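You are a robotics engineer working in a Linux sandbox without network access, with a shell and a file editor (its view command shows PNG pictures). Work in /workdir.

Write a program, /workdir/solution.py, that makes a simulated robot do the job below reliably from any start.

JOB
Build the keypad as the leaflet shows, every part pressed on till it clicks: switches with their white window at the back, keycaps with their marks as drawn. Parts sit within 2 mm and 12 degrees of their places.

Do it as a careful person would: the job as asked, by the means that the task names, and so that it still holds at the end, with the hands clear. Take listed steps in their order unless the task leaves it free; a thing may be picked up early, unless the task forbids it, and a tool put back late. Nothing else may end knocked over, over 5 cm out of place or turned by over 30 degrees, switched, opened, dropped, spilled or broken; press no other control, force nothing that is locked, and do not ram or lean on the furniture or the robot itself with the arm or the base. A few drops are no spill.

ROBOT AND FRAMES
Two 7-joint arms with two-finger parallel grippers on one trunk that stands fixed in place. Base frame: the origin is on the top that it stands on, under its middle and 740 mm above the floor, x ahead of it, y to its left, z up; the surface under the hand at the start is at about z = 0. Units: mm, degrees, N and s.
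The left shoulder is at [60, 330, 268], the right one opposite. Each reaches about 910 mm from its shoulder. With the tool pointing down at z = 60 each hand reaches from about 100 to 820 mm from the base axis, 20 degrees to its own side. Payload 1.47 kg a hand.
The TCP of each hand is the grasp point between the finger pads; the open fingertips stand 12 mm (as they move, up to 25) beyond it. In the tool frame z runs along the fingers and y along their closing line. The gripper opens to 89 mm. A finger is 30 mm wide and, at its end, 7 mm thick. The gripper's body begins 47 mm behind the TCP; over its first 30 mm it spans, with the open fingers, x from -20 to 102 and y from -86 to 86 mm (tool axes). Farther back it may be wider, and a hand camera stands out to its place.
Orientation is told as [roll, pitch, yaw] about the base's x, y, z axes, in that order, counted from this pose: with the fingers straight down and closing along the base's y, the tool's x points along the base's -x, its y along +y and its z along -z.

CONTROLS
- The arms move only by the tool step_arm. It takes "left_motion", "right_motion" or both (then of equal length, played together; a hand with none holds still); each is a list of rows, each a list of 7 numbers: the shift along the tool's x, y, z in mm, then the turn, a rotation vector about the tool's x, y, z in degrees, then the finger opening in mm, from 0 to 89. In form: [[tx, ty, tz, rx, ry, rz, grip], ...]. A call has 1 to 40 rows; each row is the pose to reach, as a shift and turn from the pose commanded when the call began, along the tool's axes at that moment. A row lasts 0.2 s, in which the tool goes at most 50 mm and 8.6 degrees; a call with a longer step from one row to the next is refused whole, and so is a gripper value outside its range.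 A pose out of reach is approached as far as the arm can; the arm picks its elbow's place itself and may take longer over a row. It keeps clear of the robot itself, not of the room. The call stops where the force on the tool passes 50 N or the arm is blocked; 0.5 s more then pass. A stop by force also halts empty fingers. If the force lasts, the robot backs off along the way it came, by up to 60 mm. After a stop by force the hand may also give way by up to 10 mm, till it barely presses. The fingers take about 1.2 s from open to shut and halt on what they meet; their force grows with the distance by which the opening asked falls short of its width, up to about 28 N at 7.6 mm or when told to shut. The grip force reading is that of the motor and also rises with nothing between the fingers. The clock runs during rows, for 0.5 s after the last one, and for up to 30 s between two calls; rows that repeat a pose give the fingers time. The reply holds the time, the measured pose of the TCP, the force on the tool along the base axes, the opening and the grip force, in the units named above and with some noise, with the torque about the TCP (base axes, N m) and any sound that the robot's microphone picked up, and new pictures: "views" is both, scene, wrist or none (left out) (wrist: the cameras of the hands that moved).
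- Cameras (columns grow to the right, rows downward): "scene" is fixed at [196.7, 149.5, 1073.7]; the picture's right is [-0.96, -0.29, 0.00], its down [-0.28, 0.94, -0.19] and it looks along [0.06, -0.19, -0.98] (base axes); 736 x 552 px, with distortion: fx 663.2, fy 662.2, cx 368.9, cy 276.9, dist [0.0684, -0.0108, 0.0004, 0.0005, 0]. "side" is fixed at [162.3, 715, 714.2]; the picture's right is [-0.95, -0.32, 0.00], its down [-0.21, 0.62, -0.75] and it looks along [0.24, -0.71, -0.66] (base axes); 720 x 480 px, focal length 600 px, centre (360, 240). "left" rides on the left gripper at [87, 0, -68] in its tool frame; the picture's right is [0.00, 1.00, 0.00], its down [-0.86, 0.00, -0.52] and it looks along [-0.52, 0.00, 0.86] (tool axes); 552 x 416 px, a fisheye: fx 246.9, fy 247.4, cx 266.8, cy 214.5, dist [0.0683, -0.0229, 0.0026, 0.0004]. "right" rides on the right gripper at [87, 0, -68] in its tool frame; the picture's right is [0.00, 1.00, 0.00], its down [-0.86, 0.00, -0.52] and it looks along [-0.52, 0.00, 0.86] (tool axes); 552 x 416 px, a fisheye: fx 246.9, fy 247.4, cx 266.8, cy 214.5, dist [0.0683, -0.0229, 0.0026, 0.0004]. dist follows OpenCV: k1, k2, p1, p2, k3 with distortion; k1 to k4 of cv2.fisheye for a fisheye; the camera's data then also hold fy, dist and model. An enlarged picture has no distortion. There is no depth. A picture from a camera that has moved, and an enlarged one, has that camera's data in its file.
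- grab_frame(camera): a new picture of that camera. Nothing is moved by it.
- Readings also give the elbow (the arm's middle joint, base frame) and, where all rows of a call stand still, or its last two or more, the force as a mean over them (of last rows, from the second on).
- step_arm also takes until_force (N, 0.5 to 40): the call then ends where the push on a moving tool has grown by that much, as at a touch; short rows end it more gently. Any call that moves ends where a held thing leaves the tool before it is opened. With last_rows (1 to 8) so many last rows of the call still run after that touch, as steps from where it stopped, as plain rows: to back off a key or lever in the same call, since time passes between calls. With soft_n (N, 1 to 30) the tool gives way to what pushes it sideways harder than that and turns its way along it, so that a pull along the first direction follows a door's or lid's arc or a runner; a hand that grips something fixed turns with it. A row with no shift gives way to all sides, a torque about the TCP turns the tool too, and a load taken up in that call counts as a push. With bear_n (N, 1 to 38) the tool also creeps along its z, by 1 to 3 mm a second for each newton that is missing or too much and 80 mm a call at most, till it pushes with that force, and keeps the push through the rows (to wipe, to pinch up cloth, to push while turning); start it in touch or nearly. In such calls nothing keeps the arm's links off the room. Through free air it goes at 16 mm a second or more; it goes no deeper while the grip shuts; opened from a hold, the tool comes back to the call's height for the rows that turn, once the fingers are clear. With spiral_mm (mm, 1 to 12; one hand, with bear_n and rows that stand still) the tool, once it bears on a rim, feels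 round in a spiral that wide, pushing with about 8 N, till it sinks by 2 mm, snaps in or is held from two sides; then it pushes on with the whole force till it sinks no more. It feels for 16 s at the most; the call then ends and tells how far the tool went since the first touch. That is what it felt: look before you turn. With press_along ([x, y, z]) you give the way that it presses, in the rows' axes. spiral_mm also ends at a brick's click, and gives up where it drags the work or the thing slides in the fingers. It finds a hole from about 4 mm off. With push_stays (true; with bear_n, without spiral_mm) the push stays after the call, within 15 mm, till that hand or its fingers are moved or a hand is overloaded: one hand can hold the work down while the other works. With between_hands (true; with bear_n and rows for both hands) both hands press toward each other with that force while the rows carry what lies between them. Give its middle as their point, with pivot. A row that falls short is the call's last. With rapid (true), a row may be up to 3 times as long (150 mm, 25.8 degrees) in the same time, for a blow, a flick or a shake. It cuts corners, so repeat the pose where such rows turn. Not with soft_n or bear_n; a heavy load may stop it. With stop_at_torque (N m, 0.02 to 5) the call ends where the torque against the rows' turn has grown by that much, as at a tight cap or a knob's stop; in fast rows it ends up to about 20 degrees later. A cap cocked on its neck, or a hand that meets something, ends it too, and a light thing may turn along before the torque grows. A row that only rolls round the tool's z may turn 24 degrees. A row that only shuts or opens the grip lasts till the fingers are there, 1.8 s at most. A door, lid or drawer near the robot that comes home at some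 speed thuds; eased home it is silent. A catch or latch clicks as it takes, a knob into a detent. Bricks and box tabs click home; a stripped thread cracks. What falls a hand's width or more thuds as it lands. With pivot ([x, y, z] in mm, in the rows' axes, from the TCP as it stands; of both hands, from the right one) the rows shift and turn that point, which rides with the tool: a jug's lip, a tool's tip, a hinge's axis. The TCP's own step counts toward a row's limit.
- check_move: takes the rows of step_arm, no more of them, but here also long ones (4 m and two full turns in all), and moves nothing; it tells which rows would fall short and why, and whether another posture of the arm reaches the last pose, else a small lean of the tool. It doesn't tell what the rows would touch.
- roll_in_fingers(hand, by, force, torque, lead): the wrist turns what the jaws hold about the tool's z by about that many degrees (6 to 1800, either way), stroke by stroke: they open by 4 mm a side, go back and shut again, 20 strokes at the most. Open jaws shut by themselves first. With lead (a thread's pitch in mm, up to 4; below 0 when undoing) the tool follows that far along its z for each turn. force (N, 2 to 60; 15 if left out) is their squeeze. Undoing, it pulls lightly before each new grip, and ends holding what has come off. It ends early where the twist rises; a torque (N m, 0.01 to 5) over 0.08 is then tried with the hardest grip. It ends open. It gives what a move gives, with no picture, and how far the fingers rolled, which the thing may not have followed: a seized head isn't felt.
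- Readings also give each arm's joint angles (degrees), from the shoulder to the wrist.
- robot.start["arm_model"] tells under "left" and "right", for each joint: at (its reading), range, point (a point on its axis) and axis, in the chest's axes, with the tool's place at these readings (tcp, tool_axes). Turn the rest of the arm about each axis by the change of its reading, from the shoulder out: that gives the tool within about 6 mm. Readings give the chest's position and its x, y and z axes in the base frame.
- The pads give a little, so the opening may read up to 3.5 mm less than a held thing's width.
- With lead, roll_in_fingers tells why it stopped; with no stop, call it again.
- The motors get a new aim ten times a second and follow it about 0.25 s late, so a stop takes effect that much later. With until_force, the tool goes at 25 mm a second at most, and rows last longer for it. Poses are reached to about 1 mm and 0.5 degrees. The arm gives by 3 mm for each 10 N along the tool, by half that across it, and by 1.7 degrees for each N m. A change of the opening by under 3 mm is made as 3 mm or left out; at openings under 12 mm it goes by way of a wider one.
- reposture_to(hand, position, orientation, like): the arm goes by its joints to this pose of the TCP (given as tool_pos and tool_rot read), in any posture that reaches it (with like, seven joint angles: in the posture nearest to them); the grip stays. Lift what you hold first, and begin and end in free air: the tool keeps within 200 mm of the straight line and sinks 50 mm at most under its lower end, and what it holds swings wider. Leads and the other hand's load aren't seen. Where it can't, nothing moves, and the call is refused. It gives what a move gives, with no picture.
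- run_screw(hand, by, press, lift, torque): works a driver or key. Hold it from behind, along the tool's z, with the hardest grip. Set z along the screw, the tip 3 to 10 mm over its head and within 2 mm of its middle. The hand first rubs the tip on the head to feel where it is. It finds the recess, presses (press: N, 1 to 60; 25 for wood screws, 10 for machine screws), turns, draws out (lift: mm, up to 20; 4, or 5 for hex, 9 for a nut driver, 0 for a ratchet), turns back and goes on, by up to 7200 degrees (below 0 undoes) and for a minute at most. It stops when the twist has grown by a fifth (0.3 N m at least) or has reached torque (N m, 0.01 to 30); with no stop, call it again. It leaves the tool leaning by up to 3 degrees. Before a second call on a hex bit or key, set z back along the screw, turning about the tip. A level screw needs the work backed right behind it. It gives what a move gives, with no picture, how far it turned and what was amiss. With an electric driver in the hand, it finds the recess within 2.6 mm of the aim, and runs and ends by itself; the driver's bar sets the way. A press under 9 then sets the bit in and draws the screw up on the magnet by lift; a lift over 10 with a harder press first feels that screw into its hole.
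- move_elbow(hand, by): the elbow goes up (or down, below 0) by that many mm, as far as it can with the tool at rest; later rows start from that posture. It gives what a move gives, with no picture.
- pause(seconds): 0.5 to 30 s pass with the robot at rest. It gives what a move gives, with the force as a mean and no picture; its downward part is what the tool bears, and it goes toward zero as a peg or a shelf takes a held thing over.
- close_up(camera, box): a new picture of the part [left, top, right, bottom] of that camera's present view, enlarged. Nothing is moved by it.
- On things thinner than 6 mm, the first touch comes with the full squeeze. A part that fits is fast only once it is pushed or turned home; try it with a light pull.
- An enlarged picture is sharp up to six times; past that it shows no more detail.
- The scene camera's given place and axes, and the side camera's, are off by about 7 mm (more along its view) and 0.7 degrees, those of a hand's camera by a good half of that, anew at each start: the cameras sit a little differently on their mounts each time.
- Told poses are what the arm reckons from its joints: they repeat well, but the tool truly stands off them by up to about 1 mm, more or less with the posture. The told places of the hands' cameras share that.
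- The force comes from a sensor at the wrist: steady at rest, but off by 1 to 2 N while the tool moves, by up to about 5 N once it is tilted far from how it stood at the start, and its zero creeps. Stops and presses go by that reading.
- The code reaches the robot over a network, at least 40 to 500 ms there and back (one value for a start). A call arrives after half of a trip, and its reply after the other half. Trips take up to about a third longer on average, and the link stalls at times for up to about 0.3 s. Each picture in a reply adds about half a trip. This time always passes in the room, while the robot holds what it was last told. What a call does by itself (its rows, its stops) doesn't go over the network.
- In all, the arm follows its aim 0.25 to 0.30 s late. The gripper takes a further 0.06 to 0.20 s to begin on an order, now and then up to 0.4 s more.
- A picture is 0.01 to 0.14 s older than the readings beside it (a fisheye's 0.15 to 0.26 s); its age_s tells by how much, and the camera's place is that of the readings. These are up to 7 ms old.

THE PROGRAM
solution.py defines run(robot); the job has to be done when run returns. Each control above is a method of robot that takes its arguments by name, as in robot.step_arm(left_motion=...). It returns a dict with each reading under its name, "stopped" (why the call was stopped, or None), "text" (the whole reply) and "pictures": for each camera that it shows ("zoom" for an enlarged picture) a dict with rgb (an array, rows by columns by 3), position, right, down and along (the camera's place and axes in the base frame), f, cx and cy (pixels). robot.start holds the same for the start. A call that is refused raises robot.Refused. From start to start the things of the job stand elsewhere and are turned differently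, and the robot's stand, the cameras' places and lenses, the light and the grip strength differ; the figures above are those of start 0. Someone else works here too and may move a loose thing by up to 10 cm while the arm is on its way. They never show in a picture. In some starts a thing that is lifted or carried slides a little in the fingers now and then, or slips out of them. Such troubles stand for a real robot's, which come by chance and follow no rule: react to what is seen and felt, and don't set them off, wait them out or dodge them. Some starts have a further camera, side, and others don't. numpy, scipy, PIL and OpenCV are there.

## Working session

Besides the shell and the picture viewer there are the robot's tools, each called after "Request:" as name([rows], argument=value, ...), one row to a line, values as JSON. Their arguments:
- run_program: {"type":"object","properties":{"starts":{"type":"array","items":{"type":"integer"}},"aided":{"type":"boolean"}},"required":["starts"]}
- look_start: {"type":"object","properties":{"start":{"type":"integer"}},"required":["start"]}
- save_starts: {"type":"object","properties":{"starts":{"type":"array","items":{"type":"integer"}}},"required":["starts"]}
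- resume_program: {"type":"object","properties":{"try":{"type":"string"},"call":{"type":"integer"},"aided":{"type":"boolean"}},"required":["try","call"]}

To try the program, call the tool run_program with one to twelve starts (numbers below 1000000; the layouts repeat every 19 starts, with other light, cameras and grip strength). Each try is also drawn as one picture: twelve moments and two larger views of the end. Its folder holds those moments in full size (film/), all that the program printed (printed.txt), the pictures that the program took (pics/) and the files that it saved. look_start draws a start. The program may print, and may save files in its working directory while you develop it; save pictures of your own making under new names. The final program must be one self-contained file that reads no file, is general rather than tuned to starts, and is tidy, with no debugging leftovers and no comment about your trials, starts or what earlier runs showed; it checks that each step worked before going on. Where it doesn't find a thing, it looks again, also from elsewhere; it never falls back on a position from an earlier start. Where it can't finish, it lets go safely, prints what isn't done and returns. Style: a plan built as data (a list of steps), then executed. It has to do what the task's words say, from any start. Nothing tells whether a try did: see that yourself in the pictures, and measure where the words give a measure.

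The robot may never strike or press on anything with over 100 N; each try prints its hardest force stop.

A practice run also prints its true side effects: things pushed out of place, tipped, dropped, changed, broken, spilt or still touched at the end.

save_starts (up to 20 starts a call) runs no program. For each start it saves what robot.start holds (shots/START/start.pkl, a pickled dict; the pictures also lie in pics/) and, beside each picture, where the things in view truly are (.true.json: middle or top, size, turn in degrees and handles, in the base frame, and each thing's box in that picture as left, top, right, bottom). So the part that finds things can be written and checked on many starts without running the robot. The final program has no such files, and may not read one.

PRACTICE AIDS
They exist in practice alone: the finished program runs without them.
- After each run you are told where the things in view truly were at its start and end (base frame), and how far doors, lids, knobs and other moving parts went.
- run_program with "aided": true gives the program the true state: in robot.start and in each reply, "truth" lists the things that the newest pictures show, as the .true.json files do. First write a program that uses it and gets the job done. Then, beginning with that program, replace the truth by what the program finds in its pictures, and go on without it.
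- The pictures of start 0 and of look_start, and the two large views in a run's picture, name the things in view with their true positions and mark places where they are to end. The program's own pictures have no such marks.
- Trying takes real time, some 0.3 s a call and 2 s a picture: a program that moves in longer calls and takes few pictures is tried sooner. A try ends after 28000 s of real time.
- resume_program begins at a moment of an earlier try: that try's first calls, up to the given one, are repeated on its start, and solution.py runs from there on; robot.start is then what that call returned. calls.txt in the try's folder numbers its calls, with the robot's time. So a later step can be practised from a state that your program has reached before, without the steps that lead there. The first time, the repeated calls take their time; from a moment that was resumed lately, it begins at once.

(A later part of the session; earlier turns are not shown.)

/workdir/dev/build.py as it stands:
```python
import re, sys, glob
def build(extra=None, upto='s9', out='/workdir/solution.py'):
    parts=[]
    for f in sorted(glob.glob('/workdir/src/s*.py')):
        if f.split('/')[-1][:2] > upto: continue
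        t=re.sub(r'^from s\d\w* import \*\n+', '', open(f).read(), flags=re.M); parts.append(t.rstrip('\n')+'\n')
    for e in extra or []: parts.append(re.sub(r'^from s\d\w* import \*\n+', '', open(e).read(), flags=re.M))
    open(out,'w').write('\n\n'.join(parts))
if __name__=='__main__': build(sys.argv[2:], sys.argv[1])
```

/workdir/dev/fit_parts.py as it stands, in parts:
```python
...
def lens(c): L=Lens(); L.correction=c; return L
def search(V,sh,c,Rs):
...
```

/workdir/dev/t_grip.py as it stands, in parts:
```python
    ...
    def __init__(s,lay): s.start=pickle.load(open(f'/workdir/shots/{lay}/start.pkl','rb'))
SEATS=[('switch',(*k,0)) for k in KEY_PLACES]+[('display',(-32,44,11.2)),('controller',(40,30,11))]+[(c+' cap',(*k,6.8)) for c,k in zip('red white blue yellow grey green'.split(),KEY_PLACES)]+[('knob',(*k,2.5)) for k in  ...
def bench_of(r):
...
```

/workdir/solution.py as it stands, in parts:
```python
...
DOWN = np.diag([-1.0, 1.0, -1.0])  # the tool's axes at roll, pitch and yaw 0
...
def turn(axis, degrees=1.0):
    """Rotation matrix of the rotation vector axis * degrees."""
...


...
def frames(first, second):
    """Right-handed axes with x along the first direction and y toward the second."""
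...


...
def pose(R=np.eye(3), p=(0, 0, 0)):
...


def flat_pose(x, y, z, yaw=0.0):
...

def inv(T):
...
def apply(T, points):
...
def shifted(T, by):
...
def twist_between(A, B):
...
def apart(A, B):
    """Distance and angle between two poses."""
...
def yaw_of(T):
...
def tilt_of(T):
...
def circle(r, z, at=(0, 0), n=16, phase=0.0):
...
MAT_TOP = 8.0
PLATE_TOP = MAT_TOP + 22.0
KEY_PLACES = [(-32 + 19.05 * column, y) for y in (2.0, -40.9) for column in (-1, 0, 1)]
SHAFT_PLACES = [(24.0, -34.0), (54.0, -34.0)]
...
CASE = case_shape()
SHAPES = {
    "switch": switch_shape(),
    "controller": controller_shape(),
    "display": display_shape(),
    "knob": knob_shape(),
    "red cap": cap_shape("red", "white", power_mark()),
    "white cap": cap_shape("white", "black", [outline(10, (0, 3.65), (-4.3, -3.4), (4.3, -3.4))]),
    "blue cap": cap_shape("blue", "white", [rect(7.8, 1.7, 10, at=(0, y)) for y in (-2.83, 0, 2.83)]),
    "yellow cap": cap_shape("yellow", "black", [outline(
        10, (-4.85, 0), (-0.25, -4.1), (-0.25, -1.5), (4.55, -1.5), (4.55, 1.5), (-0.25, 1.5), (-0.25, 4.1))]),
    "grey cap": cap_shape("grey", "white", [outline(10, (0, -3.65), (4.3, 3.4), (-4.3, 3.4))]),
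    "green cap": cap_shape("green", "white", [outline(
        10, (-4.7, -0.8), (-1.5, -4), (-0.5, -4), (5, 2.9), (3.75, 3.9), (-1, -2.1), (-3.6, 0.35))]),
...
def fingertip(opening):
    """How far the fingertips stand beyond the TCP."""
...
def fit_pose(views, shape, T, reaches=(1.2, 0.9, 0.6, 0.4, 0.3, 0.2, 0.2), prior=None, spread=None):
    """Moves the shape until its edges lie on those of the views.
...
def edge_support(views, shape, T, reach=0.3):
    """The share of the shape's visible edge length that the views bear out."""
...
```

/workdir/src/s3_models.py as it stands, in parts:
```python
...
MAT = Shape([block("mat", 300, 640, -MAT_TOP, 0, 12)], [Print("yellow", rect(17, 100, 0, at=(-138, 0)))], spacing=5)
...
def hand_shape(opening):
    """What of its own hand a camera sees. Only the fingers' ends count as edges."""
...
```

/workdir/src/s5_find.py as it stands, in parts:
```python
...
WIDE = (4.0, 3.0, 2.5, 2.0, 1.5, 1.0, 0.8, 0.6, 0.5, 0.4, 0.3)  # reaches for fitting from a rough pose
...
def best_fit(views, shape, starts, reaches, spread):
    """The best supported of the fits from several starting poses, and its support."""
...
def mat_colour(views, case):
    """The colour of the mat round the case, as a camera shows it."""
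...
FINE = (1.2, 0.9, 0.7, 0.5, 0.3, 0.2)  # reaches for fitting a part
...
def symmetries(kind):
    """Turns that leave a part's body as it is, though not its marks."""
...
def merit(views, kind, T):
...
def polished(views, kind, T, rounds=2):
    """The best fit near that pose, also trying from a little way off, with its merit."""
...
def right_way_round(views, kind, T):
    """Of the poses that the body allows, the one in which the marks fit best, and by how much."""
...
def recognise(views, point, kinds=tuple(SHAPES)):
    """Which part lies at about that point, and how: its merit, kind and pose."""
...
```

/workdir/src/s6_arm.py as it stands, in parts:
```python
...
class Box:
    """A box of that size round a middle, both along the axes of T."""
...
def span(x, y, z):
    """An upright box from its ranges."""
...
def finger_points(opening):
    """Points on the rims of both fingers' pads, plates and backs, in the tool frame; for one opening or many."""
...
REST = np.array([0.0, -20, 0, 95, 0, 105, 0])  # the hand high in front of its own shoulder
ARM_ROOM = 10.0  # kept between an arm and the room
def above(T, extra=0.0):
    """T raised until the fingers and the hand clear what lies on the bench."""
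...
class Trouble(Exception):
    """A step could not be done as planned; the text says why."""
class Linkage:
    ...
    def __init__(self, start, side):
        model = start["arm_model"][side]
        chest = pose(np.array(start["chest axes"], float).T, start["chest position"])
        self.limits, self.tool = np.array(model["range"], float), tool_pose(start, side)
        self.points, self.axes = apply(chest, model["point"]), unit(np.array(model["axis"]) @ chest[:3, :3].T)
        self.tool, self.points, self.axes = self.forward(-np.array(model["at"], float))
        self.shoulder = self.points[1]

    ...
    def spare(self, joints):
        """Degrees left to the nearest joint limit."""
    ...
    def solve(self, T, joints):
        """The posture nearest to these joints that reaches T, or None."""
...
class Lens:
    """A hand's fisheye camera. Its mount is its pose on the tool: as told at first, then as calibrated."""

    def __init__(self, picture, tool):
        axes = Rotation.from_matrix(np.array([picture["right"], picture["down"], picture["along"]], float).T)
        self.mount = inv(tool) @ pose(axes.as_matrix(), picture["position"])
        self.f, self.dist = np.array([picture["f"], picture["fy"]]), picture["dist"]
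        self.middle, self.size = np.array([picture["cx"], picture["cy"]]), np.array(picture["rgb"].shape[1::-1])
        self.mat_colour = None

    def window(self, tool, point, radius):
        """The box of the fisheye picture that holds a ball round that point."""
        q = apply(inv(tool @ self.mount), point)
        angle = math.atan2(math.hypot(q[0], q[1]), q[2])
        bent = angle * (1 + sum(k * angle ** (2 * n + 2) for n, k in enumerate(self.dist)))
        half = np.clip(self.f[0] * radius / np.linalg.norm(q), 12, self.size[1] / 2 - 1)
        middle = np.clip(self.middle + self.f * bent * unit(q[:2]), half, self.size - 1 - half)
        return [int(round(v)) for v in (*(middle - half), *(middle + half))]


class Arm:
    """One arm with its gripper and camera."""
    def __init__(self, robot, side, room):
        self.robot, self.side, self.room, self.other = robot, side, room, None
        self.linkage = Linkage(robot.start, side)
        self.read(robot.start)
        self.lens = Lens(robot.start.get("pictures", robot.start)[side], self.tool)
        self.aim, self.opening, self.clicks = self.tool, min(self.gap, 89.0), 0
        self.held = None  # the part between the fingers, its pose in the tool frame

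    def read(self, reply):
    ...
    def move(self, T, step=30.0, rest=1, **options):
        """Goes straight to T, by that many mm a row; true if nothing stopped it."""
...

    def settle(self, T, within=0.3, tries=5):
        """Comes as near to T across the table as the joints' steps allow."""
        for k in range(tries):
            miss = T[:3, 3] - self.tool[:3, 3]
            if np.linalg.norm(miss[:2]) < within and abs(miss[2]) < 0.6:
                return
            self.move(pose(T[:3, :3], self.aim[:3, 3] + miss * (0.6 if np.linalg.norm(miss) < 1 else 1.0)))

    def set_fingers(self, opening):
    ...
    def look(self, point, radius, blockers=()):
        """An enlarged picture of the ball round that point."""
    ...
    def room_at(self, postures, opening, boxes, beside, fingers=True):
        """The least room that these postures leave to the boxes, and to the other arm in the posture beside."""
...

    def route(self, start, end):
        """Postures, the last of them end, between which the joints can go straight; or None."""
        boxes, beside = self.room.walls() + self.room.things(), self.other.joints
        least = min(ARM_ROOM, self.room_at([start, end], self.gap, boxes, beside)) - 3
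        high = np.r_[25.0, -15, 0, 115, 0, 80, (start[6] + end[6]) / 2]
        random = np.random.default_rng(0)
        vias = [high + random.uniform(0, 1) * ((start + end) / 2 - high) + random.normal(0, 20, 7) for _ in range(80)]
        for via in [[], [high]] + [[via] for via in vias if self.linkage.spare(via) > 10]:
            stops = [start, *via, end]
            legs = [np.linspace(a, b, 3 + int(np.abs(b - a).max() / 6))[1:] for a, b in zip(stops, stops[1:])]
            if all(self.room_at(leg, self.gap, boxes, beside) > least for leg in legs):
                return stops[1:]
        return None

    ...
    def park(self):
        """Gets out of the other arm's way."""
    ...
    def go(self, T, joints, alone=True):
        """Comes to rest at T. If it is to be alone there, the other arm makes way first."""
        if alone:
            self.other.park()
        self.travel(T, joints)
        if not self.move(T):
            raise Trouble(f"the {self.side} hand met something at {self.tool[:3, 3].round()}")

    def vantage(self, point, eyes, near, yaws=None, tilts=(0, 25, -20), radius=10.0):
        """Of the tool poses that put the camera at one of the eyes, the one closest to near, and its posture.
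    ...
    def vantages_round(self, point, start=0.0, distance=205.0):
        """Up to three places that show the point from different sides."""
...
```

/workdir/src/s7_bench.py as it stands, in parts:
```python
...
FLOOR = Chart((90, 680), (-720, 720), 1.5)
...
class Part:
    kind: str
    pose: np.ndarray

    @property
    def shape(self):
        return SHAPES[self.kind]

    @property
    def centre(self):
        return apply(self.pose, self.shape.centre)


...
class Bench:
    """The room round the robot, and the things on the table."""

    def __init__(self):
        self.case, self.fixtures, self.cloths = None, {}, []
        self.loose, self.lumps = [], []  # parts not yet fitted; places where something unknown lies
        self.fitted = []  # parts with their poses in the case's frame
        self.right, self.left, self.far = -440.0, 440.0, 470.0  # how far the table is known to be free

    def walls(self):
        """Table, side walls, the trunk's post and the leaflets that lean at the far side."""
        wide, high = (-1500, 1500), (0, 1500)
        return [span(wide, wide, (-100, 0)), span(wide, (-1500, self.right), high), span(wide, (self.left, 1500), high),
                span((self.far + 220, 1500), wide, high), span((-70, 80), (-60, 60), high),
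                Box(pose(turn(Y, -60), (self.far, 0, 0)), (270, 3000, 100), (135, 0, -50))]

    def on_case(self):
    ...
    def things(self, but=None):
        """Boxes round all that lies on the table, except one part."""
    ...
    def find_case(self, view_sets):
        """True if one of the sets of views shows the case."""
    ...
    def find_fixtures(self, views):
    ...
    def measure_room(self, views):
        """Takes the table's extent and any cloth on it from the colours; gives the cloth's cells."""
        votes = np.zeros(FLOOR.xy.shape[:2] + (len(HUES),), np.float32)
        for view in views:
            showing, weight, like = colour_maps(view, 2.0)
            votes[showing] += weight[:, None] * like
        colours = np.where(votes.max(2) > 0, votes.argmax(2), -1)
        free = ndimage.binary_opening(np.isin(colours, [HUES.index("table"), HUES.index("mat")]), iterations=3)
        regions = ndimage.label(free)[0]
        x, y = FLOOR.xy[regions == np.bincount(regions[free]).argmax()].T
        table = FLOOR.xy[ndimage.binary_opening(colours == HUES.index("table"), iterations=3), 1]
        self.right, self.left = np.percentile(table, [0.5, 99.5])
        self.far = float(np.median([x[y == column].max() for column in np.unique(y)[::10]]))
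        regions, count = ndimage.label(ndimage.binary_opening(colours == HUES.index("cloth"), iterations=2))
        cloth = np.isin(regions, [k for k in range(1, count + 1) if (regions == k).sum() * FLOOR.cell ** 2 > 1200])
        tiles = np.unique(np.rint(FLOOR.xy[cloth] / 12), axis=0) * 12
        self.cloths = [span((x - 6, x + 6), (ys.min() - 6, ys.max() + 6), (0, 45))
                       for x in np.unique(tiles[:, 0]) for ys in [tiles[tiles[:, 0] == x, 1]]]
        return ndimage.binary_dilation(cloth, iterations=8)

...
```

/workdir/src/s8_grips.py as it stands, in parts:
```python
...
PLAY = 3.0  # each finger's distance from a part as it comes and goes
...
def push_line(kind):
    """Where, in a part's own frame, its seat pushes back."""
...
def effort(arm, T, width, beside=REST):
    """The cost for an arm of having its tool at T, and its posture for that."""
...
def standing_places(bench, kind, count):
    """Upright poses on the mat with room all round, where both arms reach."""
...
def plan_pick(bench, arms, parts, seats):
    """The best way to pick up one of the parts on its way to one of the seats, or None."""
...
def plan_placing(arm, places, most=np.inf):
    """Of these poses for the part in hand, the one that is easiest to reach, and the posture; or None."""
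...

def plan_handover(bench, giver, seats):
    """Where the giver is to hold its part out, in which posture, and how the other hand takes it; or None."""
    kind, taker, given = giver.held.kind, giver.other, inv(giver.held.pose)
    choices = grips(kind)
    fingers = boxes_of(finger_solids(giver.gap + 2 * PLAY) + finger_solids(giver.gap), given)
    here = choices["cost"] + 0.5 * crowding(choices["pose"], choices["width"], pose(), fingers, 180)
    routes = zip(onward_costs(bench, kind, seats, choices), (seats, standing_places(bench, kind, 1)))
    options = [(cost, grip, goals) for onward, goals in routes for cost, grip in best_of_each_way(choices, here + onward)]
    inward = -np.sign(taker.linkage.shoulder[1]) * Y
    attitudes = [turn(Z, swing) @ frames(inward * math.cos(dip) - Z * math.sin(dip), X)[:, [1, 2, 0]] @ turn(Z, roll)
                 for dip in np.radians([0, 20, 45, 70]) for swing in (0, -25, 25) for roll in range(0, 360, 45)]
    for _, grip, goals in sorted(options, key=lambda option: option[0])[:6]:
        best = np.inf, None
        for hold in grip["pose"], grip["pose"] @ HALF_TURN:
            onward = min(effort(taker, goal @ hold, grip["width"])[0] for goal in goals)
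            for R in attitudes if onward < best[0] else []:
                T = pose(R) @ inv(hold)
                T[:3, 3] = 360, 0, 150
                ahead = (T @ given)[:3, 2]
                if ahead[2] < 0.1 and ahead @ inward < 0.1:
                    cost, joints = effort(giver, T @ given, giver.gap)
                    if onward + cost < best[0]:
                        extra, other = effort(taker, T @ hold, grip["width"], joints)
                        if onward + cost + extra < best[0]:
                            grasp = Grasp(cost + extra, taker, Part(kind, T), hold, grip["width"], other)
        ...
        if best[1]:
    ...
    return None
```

View /workdir/dev/v.png

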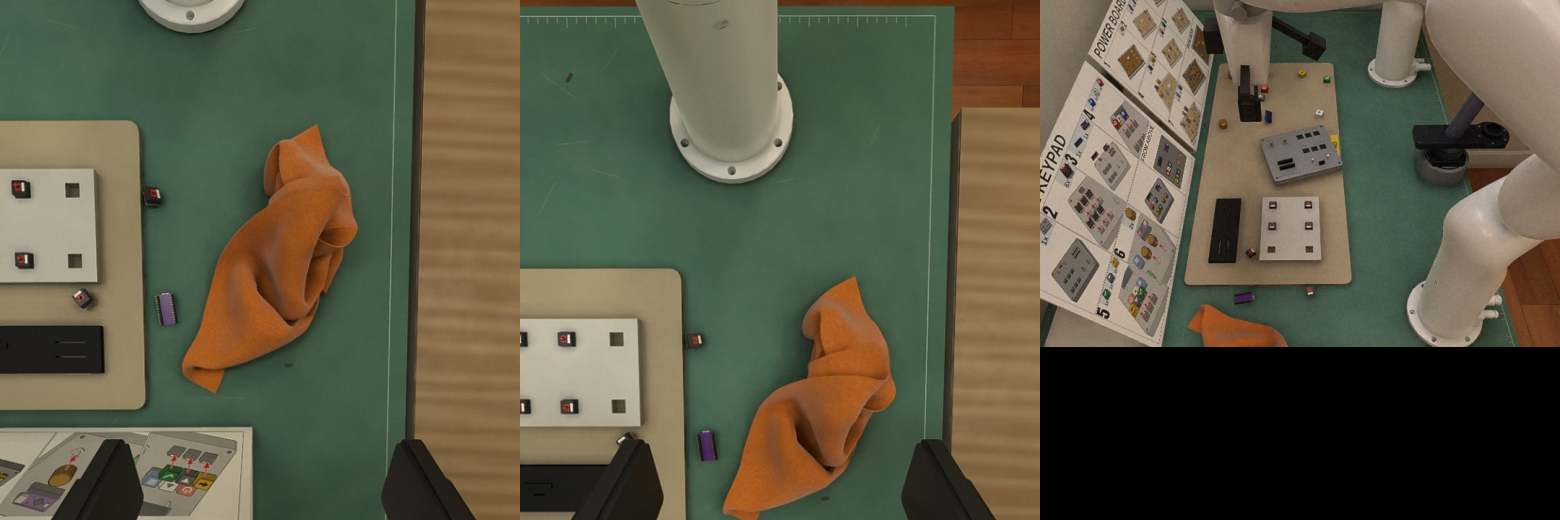

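```bash
cd /workdir; python - <<'E'
p='/workdir/src/s7_bench.py'; t=open(p).read()
t=t.replace('''        tiles = np.unique(np.rint(FLOOR.xy[cloth] / 12), axis=0) * 12
        self.cloths = [span((x - 6, x + 6), (ys.min() - 6, ys.max() + 6), (0, 45))
                       for x in np.unique(tiles[:, 0]) for ys in [tiles[tiles[:, 0] == x, 1]]]
''','''        self.cloths = []
        for area, height in (cloth, 20), (ndimage.binary_erosion(cloth, iterations=14), 45):
            x, y = FLOOR.xy[area].T
            self.cloths += [span((k * 15, k * 15 + 15), (y[x // 15 == k].min(), y[x // 15 == k].max()), (0, height))
                            for k in np.unique(x // 15)]
''')
t=t.replace('''    def __init__(self):
        self.case,''','''    def __init__(self, scene_camera):
        self.pole = Box(pose(frames(scene_camera, Y), scene_camera / 2), (np.linalg.norm(scene_camera) + 150, 60, 60))
        self.case,''')
t=t.replace('''"""Table, side walls, the trunk's post and the leaflets that lean at the far side."""''','''"""Table, walls, the scene camera's stand and the leaflets that lean at the far side."""''')
t=t.replace("span((-70, 80), (-60, 60), high),","span((-70, 80), (-60, 60), (0, 300)), self.pole,")
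t=t.replace('''    kind: str
    pose: np.ndarray

''','''    kind: str
    pose: np.ndarray
    sureness: float = 0.0  # by how much its marks fit better this way round than any other

''')
open(p,'w').write(t)
for f in ('dev/t_grip.py','dev/t_str.py'):
    t=open(f).read().replace('Bench()','Bench(np.array([197.,150,1074]))'); open(f,'w').write(t)
E
rm dev/bench_*.pkl
cat > src/s9_build.py <<'E'
from s8_grips import *

# ----------------------------------------------------------------------------------------------
# The plan
# ----------------------------------------------------------------------------------------------


@dataclass
class Step:
    kind: str
    place: tuple  # of the part's own origin, in the case's frame
    mouth: float  # how far above its place the part rests when it misses its hole
    catch: float  # how far above its place it rests before it clicks


CAPS = ["red cap", "white cap", "blue cap", "yellow cap", "grey cap", "green cap"]
PLAN = [
    *[Step("switch", (*at, 0.0), 5.3, 1.0) for at in KEY_PLACES],
    Step("display", (-32.0, 44.0, 11.2), 5.5, 1.0),
    Step("controller", (40.0, 30.0, 11.0), 5.6, 1.0),
    *[Step(cap, (*at, 6.8), 3.5, 1.0) for cap, at in zip(CAPS, KEY_PLACES)],
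    *[Step("knob", (*at, 2.5), 10.3, 1.0) for at in SHAFT_PLACES],
]

STATIONS = {"left": [(400, 400), (250, 380), (230, 200), (420, 200), (420, 10), (230, 10)],
            "right": [(250, -380), (420, -350), (420, -170), (230, -170)]}
TRUSTED = 0.55  # the merit from which a fit counts as a sighting
ATTEMPTS = 6  # at each step
FEEL = [(0.0, 0.0)] + [tuple(p) for r, n in ((0.55, 6), (1.1, 10), (1.7, 14)) for p in circle(r, 0, n=n)[:, :2]]


def log(*words):  # dev
    print("   ", *[np.round(w, 2) if isinstance(w, (float, np.floating, np.ndarray)) else w for w in words], flush=True)  # dev


class Builder:
    """Carries out the plan with both arms."""

    def __init__(self, robot):
        pictures = robot.start.get("pictures", robot.start)
        self.bench = Bench(np.array(pictures["scene"]["position"], float))
        self.arms = left, right = [Arm(robot, side, self.bench) for side in STATIONS]
        left.other, right.other = right, left
        self.todo, self.surveys = list(PLAN), 0

    # ---- Looking --------------------------------------------------------------------------------

    def overview(self, arm):
        """Pictures of an arm's half of the bench, from other places each time."""
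        views = []
        if not arm.held:
            arm.opening = 89.0
        for station in STATIONS[arm.side]:
            point = np.r_[station, MAT_TOP] + turn(Z, 137 * self.surveys) @ X * (30 if self.surveys else 0)
            eyes = [point + (dx, dy * np.sign(point[1]), 340) for dx, dy in ((0, 0), (60, 0), (0, -60), (60, -110))]
            views += arm.look_from([arm.vantage(point, eyes, arm.tool, tilts=(28,), radius=0)], point, 200)
        return views

    def calibrate(self, arm):
        """Finds where an arm's camera sits, from pictures of the case and of the fingers."""
        for turned in 0, 45, 20:
            point, views = self.bench.case[:3, 3], []
            for yaw, tilt in (0, 0), (90, 25), (180, 0), (270, 20):
                found = (arm.vantage(point, [point + 230 * turn(Z, a) @ turn(Y, tilt - 26) @ Z], arm.tool, [a], (tilt,), 5)
                         for a in yaw + turned + np.array([0, 30, -30]))
                views += arm.look_from([next(filter(None, found), None)], point, 100)
            case, misfit = calibrate(arm.lens, arm.look(apply(arm.tool, Z * 10), 66), views, self.bench.case)
            log("calibrated", arm.side, len(views), misfit, case[:3, 3], yaw_of(case), tilt_of(case))  # dev
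            if misfit < 0.8:
                self.bench.case, arm.lens.mat_colour = flat_pose(*case[:2, 3], PLATE_TOP, yaw_of(case)), mat_colour(views, case)
                return
            self.bench.find_case([views])
        raise Trouble(f"the {arm.side} camera can't be calibrated")

    def inspect(self, point):
        """Looks at a place from three sides, and notes what lies there."""
        for start in 0, 22:
            plans = [(arm, arm.vantages_round(point, start)) for arm in self.arms]
            arm, places = max(plans, key=lambda plan: len(plan[1]) - 0.3 * plan[0].parked
                              - 0.002 * abs(plan[0].linkage.shoulder[1] - point[1]))
            if not arm.held:
                arm.opening = 89.0
            views = arm.look_from(places, point, 38, [(CASE, self.bench.case)])
            good, kind, T = recognise(views, point) if len(views) > 1 else (0.0, None, None)
            log("inspect", arm.side, len(views), point, kind, good, *([] if T is None else [T[:3, 3], tilt_of(T), yaw_of(T)]))  # dev
            if good > TRUSTED:
                part = Part(kind, T, right_way_round(views, kind, T)[1])
                known = [other.centre for other in self.bench.loose]
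                known += [apply(T, shape.centre) for shape, T in self.bench.on_case()]
                if all(np.linalg.norm(part.centre - centre) > 5 for centre in known):
                    self.bench.loose.append(part)
                return True
            if kind is None:
                break
        return False

    def missing(self):
        """The kinds of which fewer parts are known than the plan still needs."""
        known = [part.kind for part in self.bench.loose + [arm.held for arm in self.arms if arm.held]]
        needed = [step.kind for step in self.todo]
        return {kind for kind in needed if known.count(kind) < needed.count(kind)}

    def take_stock(self):
        """Finds the case, what stands round it and every loose part."""
        bench = self.bench
        halves = [self.overview(arm) for arm in sorted(self.arms, key=lambda arm: arm.parked)]
        views, self.surveys = sum(halves, []), self.surveys + 1
        if not bench.find_case(halves):
            raise Trouble("the case isn't seen")
        for arm in sorted(self.arms, key=lambda arm: arm.parked):
            if arm.lens.mat_colour is None:
                self.calibrate(arm)
        bench.find_fixtures(views)
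        if MAT not in bench.fixtures:
            raise Trouble("the mat isn't seen")
        strays = bench.strays(views, bench.measure_room(views), [arm.linkage.shoulder for arm in self.arms])
        log("room", bench.right, bench.left, bench.far, len(bench.fixtures), [(round(s, 2), *p[:2].round().tolist()) for s, p in strays[:24]])  # dev

        def near(part, point, reach):
            return np.linalg.norm((part.centre - point)[:2]) < reach

        bench.loose = [part for part in bench.loose if any(s > 0.06 and near(part, p, 9) for s, p in strays)]
        bench.lumps = []
        for strong in True, False:
            queue = [point for strength, point in strays[:30] if strength > 0.03 and (strength > 0.35) == strong]
            for point in sorted(queue, key=lambda p: -p[1]) if strong else queue:
                if (strong or self.missing()) and not any(near(part, point, part.shape.radius) for part in bench.loose):
                    if not self.inspect(point) and strong:
                        bench.lumps.append(point)

    def measure_case(self, views):
        """Puts the case where these views show it."""
        bench = self.bench
        for view in views:
            view.blockers += bench.on_case()
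        T = fit_pose(views, CASE, bench.case, WIDE[1:] + (0.2, 0.2), bench.case, (9, 9, 2, 0.1, 0.1, 3))
        support = edge_support(views, CASE, T, 0.4)
        log("case", len(views), twist_between(bench.case, T), T[2, 3], support)  # dev
        if support < 0.5:
            raise Trouble("the case isn't where it was")
        bench.case = T

    def measure_held(self, arm):
        """Finds how the part sits between the fingers."""
        part = arm.held
        if arm.gap < arm.width - 3:
            arm.held = None
            raise Trouble(f"the {part.kind} isn't between the fingers")
        before = arm.tool @ part.pose
        views = [arm.look(apply(before, part.shape.centre), part.shape.radius + 12)]
        spread = np.r_[0.3 + 0.7 * before[2, :3] ** 2, 3, 3, 3]
        T = fit_pose(views, part.shape, before, FINE, before, spread)
        good = merit(views, part.kind, T)
        if good < TRUSTED:
            slid = [shifted(before, -Z * way) @ pose(turn(part.pose[1, :3], angle)) for way in (0, 2, 4) for angle in (0, -12, 12)]
            T = best_fit(views, part.shape, slid, FINE, spread)[0]
            good = merit(views, part.kind, T)
        log("held", arm.gap, twist_between(before, T), good)  # dev
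        part.pose = inv(arm.tool) @ T
        return good > 0.4

    # ---- Handling -------------------------------------------------------------------------------

    def take(self, grasp, blockers=()):
        """Looks at a part from two places close by, and shuts the fingers on it."""
        arm, part, hold = grasp.arm, grasp.part, grasp.hold
        arm.set_fingers(grasp.width + 2 * PLAY)
        goal, views = part.pose @ hold, []
        asides = sorted([goal @ pose(p=(0, y, -75)) for y in (-50, 50)], key=lambda T: -T[2, 3]) + [goal @ pose(p=-75 * Z)]
        beside = arm.other.joints if blockers else REST
        first = next((T for T in asides if arm.reaches(T, grasp.joints, beside)), goal @ pose(p=-45 * Z))
        arm.go(first, grasp.joints, alone=not blockers)
        views.append(arm.look(part.centre, part.shape.radius + 14, blockers))
        arm.reach(goal @ pose(p=-38 * Z))
        views.append(arm.look(part.centre, part.shape.radius + 14, blockers))
        good, T = polished(views, part.kind, part.pose)
        distance, angle = apart(T, part.pose)
        log("refit", good, twist_between(part.pose, T))  # dev
        if good < TRUSTED - 0.1 or distance > 6 or (angle > 12 and part.kind != "knob"):
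            raise Trouble(f"the {part.kind} isn't as it was")
        if part.kind == "knob":
            T = T @ pose(turn(Z, -twist_between(part.pose, T)[5]))
        goal = T @ hold
        other, sureness = right_way_round(views, part.kind, T)
        if sureness > max(part.sureness, 0.015):
            T = min((T @ S for S in symmetries(part.kind)), key=lambda choice: apart(choice, other)[1])
        arm.reach(goal @ pose(p=-12 * Z), rest=0)
        arm.move(goal, step=3, until_force=5)
        log("arrived", twist_between(goal, arm.tool), arm.force)  # dev
        if apart(arm.tool, goal)[0] > 2.5:
            arm.move(goal @ pose(p=-30 * Z))
            raise Trouble(f"the fingers met something at the {part.kind}")
        arm.settle(goal)
        open_at = arm.tool
        arm.set_fingers(0.0)
        log("shut", twist_between(goal, open_at), arm.gap, grasp.width, arm.force)  # dev
        if not -3 < arm.gap - grasp.width < 1.5:
            arm.set_fingers(grasp.width + 2 * PLAY)
            arm.move(goal @ pose(p=-30 * Z))
            raise Trouble(f"the fingers didn't shut on the {part.kind} as they should")
        held = inv(open_at) @ T
        held[1, 3] = inv(hold)[1, 3] if abs(apart(T, goal @ inv(hold))[1]) < 20 else held[1, 3]
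        arm.held, arm.width = Part(part.kind, held, max(sureness, part.sureness)), arm.gap

    def pick(self, grasp):
        self.bench.loose.remove(grasp.part)
        log("pick", grasp.arm.side, grasp.part.kind, grasp.part.centre, tilt_of(grasp.part.pose), grasp.cost, grasp.width, apply(grasp.hold, Z * 25.3), grasp.hold[:3, 2])  # dev
        self.take(grasp)
        grasp.arm.move(shifted(grasp.arm.aim, Z * 12), step=4, rest=0)
        grasp.arm.reach(above(grasp.arm.aim))

    def let_go(self, arm):
        """Opens the fingers and draws them straight back."""
        arm.set_fingers(arm.gap + 2 * PLAY)
        arm.held = None
        arm.move(arm.aim @ pose(p=-10 * Z), step=5, rest=0)
        arm.move(arm.aim @ pose(p=-35 * Z))

    def set_down(self, arm, place, joints):
        """Lowers the part in hand to that pose until it touches, and leaves it there."""
        goal = place @ inv(arm.held.pose)
        arm.go(shifted(goal, Z * 20), joints)
        arm.move(shifted(goal, Z * 2.5), step=4, until_force=5)
        for _ in range(8):
            free = arm.force[2]
            arm.move(shifted(arm.aim, -Z * 0.7), rest=2)
            if arm.force[2] > free + 0.5:
                break
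        centre = apply(arm.tool @ arm.held.pose, arm.held.shape.centre)
        log("set down", centre, arm.tool[2, 3] - goal[2, 3], arm.force)  # dev
        self.let_go(arm)
        return centre

    def hand_over(self, giver, T, joints, grasp):
        """The giver holds its part out at T; the other hand takes it."""
        log("handover", giver.side, T[:3, 2], grasp.width, apply(grasp.hold, Z * 25.3), grasp.hold[:3, 2])  # dev
        giver.go(T, joints)
        self.measure_held(giver)
        grasp.part.pose, grasp.part.sureness = giver.tool @ giver.held.pose, giver.held.sureness
        self.take(grasp, [(hand_shape(giver.gap), giver.tool)])
        self.let_go(giver)
        giver.park()

    def put_back(self, arm):
        """Lays the part in hand on the mat, upright if it can be and else as the hand finds easiest."""
        part = arm.held
        places = standing_places(self.bench, part.kind, 3)
        lying = [pose(R @ part.pose[:3, :3], T[:3, 3]) for T in places for R in [T[:3, :3] @ DOWN]]
        for T in lying:
            lowest = np.vstack([apply(T, part.shape.corners), apply(T @ inv(part.pose), finger_points(arm.gap)) - Z])
            T[2, 3] += MAT_TOP - lowest[:, 2].min()
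        found = plan_placing(arm, places) or plan_placing(arm, lying)
        if not found:
            raise Trouble(f"there is no place to lay the {part.kind} down")
        return self.set_down(arm, *found)

    def seats(self, step):
        """The poses in which the part may be fitted."""
        turned = symmetries(step.kind)[::3] if step.kind == "knob" else [pose()]
        return [self.bench.case @ pose(p=step.place) @ S for S in turned]

    def fetch(self, step):
        """Gets a part into a hand in such a way that it can be fitted: gives the arm, the seat and the posture."""
        for _ in range(8):
            arm = next((arm for arm in self.arms if arm.held), None)
            if arm is None:
                parts = [part for part in self.bench.loose if part.kind == step.kind]
                grasp = plan_pick(self.bench, self.arms, parts, self.seats(step)[::2]) if parts else None
                if not grasp:
                    raise Trouble(f"no {step.kind} can be gripped" if parts else f"no {step.kind} is seen")
                self.pick(grasp)
                continue
            sound = self.measure_held(arm) and arm.held.kind == step.kind
            plumb = sound and -arm.held.pose[2, 2] > math.cos(math.radians(20))
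            found = plan_placing(arm, self.seats(step)) if plumb else None
            if found:
                return arm, *found
            upright = plan_placing(arm, standing_places(self.bench, step.kind, 3)) if sound else None
            meeting = plan_handover(self.bench, arm, self.seats(step)[::2]) if sound and not upright else None
            if meeting:
                self.hand_over(arm, *meeting)
            else:
                self.inspect(self.put_back(arm))
        raise Trouble(f"the {step.kind} can't be got into the right grip")

    # ---- Fitting --------------------------------------------------------------------------------

    def press(self, arm, down, most, depth):
        """Pushes along down, giving way sideways, until a click, so many newtons or so many mm. True for a click."""
        clicks, free, start = arm.clicks, arm.force, arm.tool[:3, 3]
        while arm.clicks == clicks:
            force = arm.force - free
            push, sunk = -force @ down, (arm.tool[:3, 3] - start) @ down
            log("press", sunk, push, force + push * down)  # dev
            if push > most or sunk > depth or not arm.move(
                    shifted(arm.aim, down + 0.12 * (force + push * down)), rest=2):
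                break
        log("pressed", arm.clicks > clicks, (arm.tool[:3, 3] - start) @ down, arm.force - free)  # dev
        arm.move(pose(arm.aim[:3, :3], arm.tool[:3, 3]))
        return arm.clicks > clicks

    def insert(self, step, arm, seat, joints):
        """Brings the part in hand over its seat, feels for the hole and pushes it in. True for a click."""
        in_case = inv(self.bench.case) @ seat

        def tool_at(offset, height):
            seat = self.bench.case @ in_case
            aside = arm.tool[:3, :2] @ offset
            return shifted(seat @ pose(p=Z * height) @ inv(arm.held.pose), aside)

        def height():
            return (inv(self.bench.case @ in_case) @ arm.tool @ arm.held.pose)[2, 3]

        def view_of_case(point, radius):
            return arm.look(point, radius, [(arm.held.shape, arm.tool @ arm.held.pose)])

        arm.go(above(tool_at(FEEL[0], 0), 10), joints)
        high = view_of_case(self.bench.case[:3, 3], 100)
        self.measure_case([high])
        arm.reach(tool_at(FEEL[0], step.mouth + 7))
        if not self.measure_held(arm):
            raise Trouble(f"the {step.kind} has shifted in the fingers")
        self.measure_case([high, view_of_case(seat[:3, 3], 60)])
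        for offset in FEEL:
            arm.move(tool_at(offset, step.mouth + 1.2))
            arm.settle(tool_at(offset, step.mouth + 1.2), 0.2)
            free, lead, off = arm.force, arm.aim[:3, 3] - arm.tool[:3, 3], twist_between(tool_at(FEEL[0], step.mouth + 1.2), arm.tool)[:2]
            arm.move(shifted(tool_at(offset, step.mouth - 2.3), lead), step=0.8, rest=2)
            log("peck", np.array(offset), off, twist_between(tool_at(FEEL[0], height()), arm.tool)[:2], height(), (arm.force - free) @ arm.tool[:3, :3])  # dev
            if height() < step.mouth - 1.6 and arm.force[2] - free[2] < 3:
                break
            arm.move(shifted(arm.aim, Z * 3.5), rest=0)
        else:
            raise Trouble(f"the {step.kind} doesn't go in")
        down = -self.bench.case[:3, 2]
        if height() > step.catch + 2:
            arm.move(shifted(arm.aim, down * (height() - step.catch - 1)), step=1, rest=2, until_force=5)
        clicked = self.press(arm, down, 17, height() + 2)
        log("height", height(), twist_between(tool_at(FEEL[0], height()), arm.tool)[:2])  # dev
        self.let_go(arm)
        return clicked

    def push_home(self, step, part):
        """Presses on a part that sits in its seat with the shut fingers' tips. True for a click."""
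        seat = self.bench.case @ pose(p=step.place)
        top = max(solid.corners[:, 2].max() for solid in part.shape.solids if np.abs(solid.corners[:, 0]).min() < 8)
        goals = [seat @ pose(turn(Z, yaw) @ DOWN, push_line(step.kind) + Z * (top + fingertip(0))) for yaw in (90, 270)]
        choices = [(cost + arm.parked, joints, arm, T) for arm in self.arms for T in goals for cost, joints in [effort(arm, T, 0)]]
        _, joints, arm, goal = min(choices, key=lambda choice: choice[0])
        if joints is None:
            raise Trouble(f"no hand reaches the {step.kind}")
        proud = max(0.0, (inv(seat) @ part.pose)[2, 3])
        arm.set_fingers(0.0)
        arm.go(goal @ pose(p=-Z * (proud + 10)), joints)
        arm.move(goal @ pose(p=-Z * (proud + 1.5)), step=3, rest=2)
        clicked = self.press(arm, goal[:3, 2], 32, proud + 4)
        arm.reach(goal @ pose(p=-45 * Z))
        return arm, clicked

    def look_at_seat(self, step, arm):
        """The part as it sits in its seat, or None."""
        seat, shape = self.bench.case @ pose(p=step.place), SHAPES[step.kind]
        arm.opening = 60.0
        arm.reach(arm.aim)
        views = [arm.look(apply(seat, shape.centre), shape.radius + 25, [(CASE, self.bench.case), *self.bench.on_case()])]
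        T, _ = best_fit(views, shape, [seat @ pose(p=Z * z) for z in (0, 2, 4)], FINE, (0.3, 0.3, 4, 3, 3, 3))
        good = merit(views, step.kind, T)
        log("seated", twist_between(seat, T), good)  # dev
        return Part(step.kind, T) if good > TRUSTED - 0.1 and np.linalg.norm(twist_between(seat, T)[:2]) < 2 else None

    def fit(self, step):
        """One attempt at a step."""
        seat = self.bench.case @ pose(p=step.place)
        part = next((part for part in self.bench.loose if part.kind == step.kind and tilt_of(part.pose) < 12
                     and np.linalg.norm(twist_between(seat, part.pose)[:3]) < step.mouth - 1), None)
        clicked = False
        if part:
            self.bench.loose.remove(part)
        else:
            arm, *target = self.fetch(step)
            clicked = self.insert(step, arm, *target)
            part = self.look_at_seat(step, arm)
        if part and not clicked:
            arm, clicked = self.push_home(step, part)
            part = self.look_at_seat(step, arm)
        if not part or (inv(self.bench.case) @ part.pose)[2, 3] - step.place[2] > (1.5 if clicked else 0.5):
            raise Trouble(f"the {step.kind} isn't home")
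        self.bench.fitted.append(Part(step.kind, pose(p=step.place)))

    def build(self):
        """Works through the plan; after any trouble it takes stock anew before it tries again."""
        failures, unsure = 0, True
        while self.todo and failures < ATTEMPTS:
            try:
                if unsure:
                    self.take_stock()
                log("==== step", self.todo[0].kind, self.todo[0].place)  # dev
                self.fit(self.todo[0])
                self.todo.pop(0)
                failures, unsure = 0, False
            except Trouble as trouble:
                print(f"Trouble: {trouble}.")
                failures, unsure = failures + 1, True

    def finish(self):
        """Lays down what is still held, and takes the hands away."""
        for arm in sorted(self.arms, key=lambda arm: not arm.held):
            try:
                if arm.held:
                    self.put_back(arm)
                arm.park()
            except Trouble as trouble:
                print(f"Trouble: {trouble}.")


def run(robot):
    builder = Builder(robot)
    builder.build()
    builder.finish()
    for step in builder.todo:
        print(f"Not done: the {step.kind} at {step.place[0]:.0f}, {step.place[1]:.0f} mm from the case's middle.")
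    if not builder.todo:
        print("The keypad is built.")
E
python - <<'E'
p='/workdir/src/s6_arm.py'; t=open(p).read()
t=t.replace('''        self.held = None  # the part between the fingers, its pose in the tool frame
''','''        self.held, self.width = None, 0.0  # the part between the fingers, posed in the tool frame; its width
''')
t=t.replace('''    def settle(self''','''    def reach(self, T, rest=1):
        """Goes straight to T through what should be free air."""
        if not self.move(T, rest=rest):
            raise Trouble(f"the {self.side} hand was stopped at {self.tool[:3, 3].round()}")

    def settle(self''')
t=t.replace('''        if not self.move(T):
            raise Trouble(f"the {self.side} hand met something at {self.tool[:3, 3].round()}")
''','''        self.reach(T)

    def look_from(self, places, point, radius, blockers=()):
        """Pictures of the ball round that point from those of the places that it can get to."""
        views = []
        for place in filter(None, places):
            try:
                self.go(*place)
                views.append(self.look(point, radius, blockers))
            except Trouble as trouble:
                print(f"A view is left out: {trouble}.")
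        return views
''')
t=t.replace('''    def route(self''','''    def reaches(self, T, joints, beside):
        """Whether a posture near these joints reaches T, and above it, with room to spare."""
        postures = [self.linkage.solve(goal, joints) for goal in (T, above(T))]
        boxes = self.room.walls() + self.room.things()
        return all(p is not None for p in postures) and self.room_at(postures, self.opening, boxes, beside) > ARM_ROOM

    def route(self''')
t=t.replace('''        """Comes as near to T across the table as the joints' steps allow."""
        for k in range(tries):
            miss = T[:3, 3] - self.tool[:3, 3]
            if np.linalg.norm(miss[:2]) < within and abs(miss[2]) < 0.6:
                return
''','''        """Comes as near to T as the joints' steps allow."""
        for _ in range(tries):
            miss = T[:3, 3] - self.tool[:3, 3]
            if np.linalg.norm(miss @ T[:3, :3] * (1, 1, 0.7)) < within:
                return
''')
open(p,'w').write(t)
E
cat > dev/hook.py <<'E'
np.set_printoptions(suppress=True, linewidth=250, precision=2)
import pickle, time, traceback, sys
_run, _look, _META = run, Arm.look, []
def _spy(self, point, radius, blockers=()):
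    v = _look(self, point, radius, blockers)
    _META.append(dict(side=self.side, f=v.f, cx=v.middle[0] + .5, cy=v.middle[1] + .5, tool=v.tool, gap=self.gap, mount=self.lens.mount.copy(), mat=self.lens.mat_colour,
                      point=point, radius=radius, by=sys._getframe(1).f_code.co_name, held=self.held and (self.held.kind, self.held.pose.copy()), case=self.room.case))
    return v
Arm.look = _spy
_LOG = open('log.txt', 'w')
def print(*a, **k): _LOG.write(f'{len(_META):3d} ' + ' '.join(str(x) for x in a).strip() + '\n'); _LOG.flush()
def run(robot):
    try: _run(robot)
    except BaseException: _LOG.write(traceback.format_exc()); raise
    finally:
        pickle.dump(_META, open('meta.pkl', 'wb')); _LOG.close()
        for l in open('log.txt'):
            if re.search('Trouble|Not done|built|Error', l): sys.stdout.write(l[:110].rstrip() + '\n')
E
python dev/build.py s9 dev/hook.py; python -m pyflakes solution.py 2>/dev/null | head; python -c "import ast;ast.parse(open('solution.py').read())"; df -h . | tail -1
```

```text
/dev/vda        252G  2.8G   79G   4% /
```

Request:
run_program(starts=[17,10], aided=true)

```text
start 17: the program ran to its end; ended at 1225 s after 827 calls; force stops 0; side effects: none; picture: runs/016_start17/film.png
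truly, at the start (base frame, mm): keypad case middle [358.0, -40.0, 26.0], turned -90.0 degrees; key switch middle [282.0, 214.0, 19.0], turned 0.0 degrees; key switch middle [221.0, 148.0, 17.0], turned -112.0 degrees; key switch middle [273.0, 78.0, 17.0], turned -95.0 degrees; key switch middle [385.0, 222.0, 17.0], turned 152.0 degrees; key switch middle [352.0, 165.0, 19.0], turned 0.0 degrees; key switch middle [407.0, 64.0, 17.0], turned 128.0 degrees; red keycap middle [343.0, -215.0, 13.0], turned -165.0 degrees; white keycap middle [260.0, -134.0, 13.0], turned 95.0 degrees; blue keycap middle [425.0, -276.0, 13.0], turned -47.0 degrees; yellow keycap middle [292.0, -326.0, 13.0], turned 143.0 degrees; grey keycap middle [359.0, -146.0, 13.0], turned 26.0 degrees; green keycap middle [254.0, -252.0, 13.0], turned -1.0 degrees; knurled knob middle [474.0, -157.0, 16.0], turned -9.0 degrees; knurled knob middle [430.0, -357.0, 16.0], turned 19.0 degrees; controller module middle [387.0, 268.0, 14.0], turned 46.0 degrees
truly, at the end (base frame, mm): keypad case middle [358.0, -40.0, 26.0], turned -90.0 degrees; key switch middle [360.0, -27.0, 31.0], turned -89.0 degrees; key switch middle [317.0, -9.0, 31.0], turned -90.0 degrees; key switch middle [360.0, -8.0, 31.0], turned -90.0 degrees; key switch middle [387.0, 226.0, 16.0], turned 152.0 degrees; key switch middle [317.0, 11.0, 31.0], turned -90.0 degrees; key switch middle [360.0, 11.0, 31.0], turned -89.0 degrees; red keycap middle [344.0, -215.0, 13.0], turned -165.0 degrees; white keycap middle [260.0, -134.0, 13.0], turned 95.0 degrees; blue keycap middle [425.0, -276.0, 13.0], turned -47.0 degrees; yellow keycap middle [292.0, -326.0, 13.0], turned 143.0 degrees; grey keycap middle [359.0, -146.0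, 13.0], turned 26.0 degrees; green keycap middle [254.0, -252.0, 13.0], turned -1.0 degrees; knurled knob middle [475.0, -157.0, 16.0], turned -9.0 degrees; knurled knob middle [430.0, -357.0, 16.0], turned 19.0 degrees; controller module middle [387.0, 269.0, 14.0], turned 43.0 degrees
121 Trouble: the fingers didn't shut on the switch as they should.
136 Trouble: the fingers met something at the switch.
151 Trouble: the fingers met something at the switch.
166 Trouble: the fingers met something at the switch.
181 Trouble: the fingers met something at the switch.
196 Trouble: the fingers met something at the switch.
196 Not done: the switch at -13, -41 mm from the case's middle.
196 Not done: the display at -32, 44 mm from the case's middle.
196 Not done: the controller at 40, 30 mm from the case's middle.
196 Not done: the red cap at -51, 2 mm from the case's middle.
196 Not done: the white cap at -32, 2 mm from the case's middle.
196 Not done: the blue cap at -13, 2 mm from the case's middle.
196 Not done: the yellow cap at -51, -41 mm from the case's middle.
196 Not done: the grey cap at -32, -41 mm from the case's middle.
196 Not done: the green cap at -13, -41 mm from the case's middle.
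196 Not done: the knob at 24, -34 mm from the case's middle.
196 Not done: the knob at 54, -34 mm from the case's middle.

start 10: the program ran to its end; ended at 388 s after 250 calls; force stops 0; side effects: none; picture: runs/016_start10/film.png
truly, at the start (base frame, mm): keypad case middle [359.0, -42.0, 26.0], turned -90.0 degrees; key switch middle [282.0, 213.0, 19.0], turned 0.0 degrees; key switch middle [283.0, 163.0, 19.0], turned 0.0 degrees; key switch middle [283.0, 113.0, 19.0], turned 0.0 degrees; key switch middle [460.0, 256.0, 17.0], turned -161.0 degrees; key switch middle [393.0, 147.0, 17.0], turned 128.0 degrees; key switch middle [442.0, 56.0, 17.0], turned -9.0 degrees; red keycap middle [307.0, -220.0, 13.0], turned 135.0 degrees; white keycap middle [252.0, -94.0, 13.0], turned -174.0 degrees; blue keycap middle [363.0, -294.0, 13.0], turned -161.0 degrees; yellow keycap middle [289.0, -296.0, 13.0], turned 174.0 degrees; grey keycap middle [360.0, -174.0, 13.0], turned -80.0 degrees; green keycap middle [245.0, -249.0, 13.0], turned 36.0 degrees; knurled knob middle [384.0, 101.0, 16.0], turned 134.0 degrees; knurled knob middle [495.0, -348.0, 16.0], turned -21.0 degrees; controller module middle [376.0, 276.0, 14.0], turned 52.0 degrees
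truly, at the end (base frame, mm): keypad case middle [359.0, -42.0, 26.0], turned -90.0 degrees; key switch middle [282.0, 213.0, 19.0], turned 0.0 degrees; key switch middle [283.0, 163.0, 19.0], turned 0.0 degrees; key switch middle [283.0, 113.0, 19.0], turned 0.0 degrees; key switch middle [460.0, 256.0, 17.0], turned -161.0 degrees; key switch middle [393.0, 147.0, 17.0], turned 128.0 degrees; key switch middle [442.0, 56.0, 17.0], turned -9.0 degrees; red keycap middle [307.0, -220.0, 13.0], turned 135.0 degrees; white keycap middle [252.0, -94.0, 13.0], turned -174.0 degrees; blue keycap middle [363.0, -294.0, 13.0], turned -161.0 degrees; yellow keycap middle [289.0, -296.0, 13.0], turned 174.0 degrees; grey keycap middle [360.0, -174.0, 13.0], turned -80.0 degrees; green keycap middle [245.0, -249.0, 13.0], turned 36.0 degrees; knurled knob middle [384.0, 101.0, 16.0], turned 134.0 degrees; knurled knob middle [495.0, -348.0, 16.0], turned -21.0 degrees; controller module middle [376.0, 276.0, 14.0], turned 52.0 degrees
 19 Trouble: the left camera can't be calibrated.
 33 Trouble: the left camera can't be calibrated.
 47 Trouble: the left camera can't be calibrated.
 61 Trouble: the left camera can't be calibrated.
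 75 Trouble: the left camera can't be calibrated.
 89 Trouble: the left camera can't be calibrated.
 89 Not done: the switch at -51, 2 mm from the case's middle.
 89 Not done: the switch at -32, 2 mm from the case's middle.
 89 Not done: the switch at -13, 2 mm from the case's middle.
 89 Not done: the switch at -51, -41 mm from the case's middle.
 89 Not done: the switch at -32, -41 mm from the case's middle.
 89 Not done: the switch at -13, -41 mm from the case's middle.
 89 Not done: the display at -32, 44 mm from the case's middle.
 89 Not done: the controller at 40, 30 mm from the case's middle.
 89 Not done: the red cap at -51, 2 mm from the case's middle.
 89 Not done: the white cap at -32, 2 mm from the case's middle.
 89 Not done: the blue cap at -13, 2 mm from the case's middle.
 89 Not done: the yellow cap at -51, -41 mm from the case's middle.
 89 Not done: the grey cap at -32, -41 mm from the case's middle.
 89 Not done: the green cap at -13, -41 mm from the case's middle.
 89 Not done: the knob at 24, -34 mm from the case's middle.
 89 Not done: the knob at 54, -34 mm from the case's middle.
```

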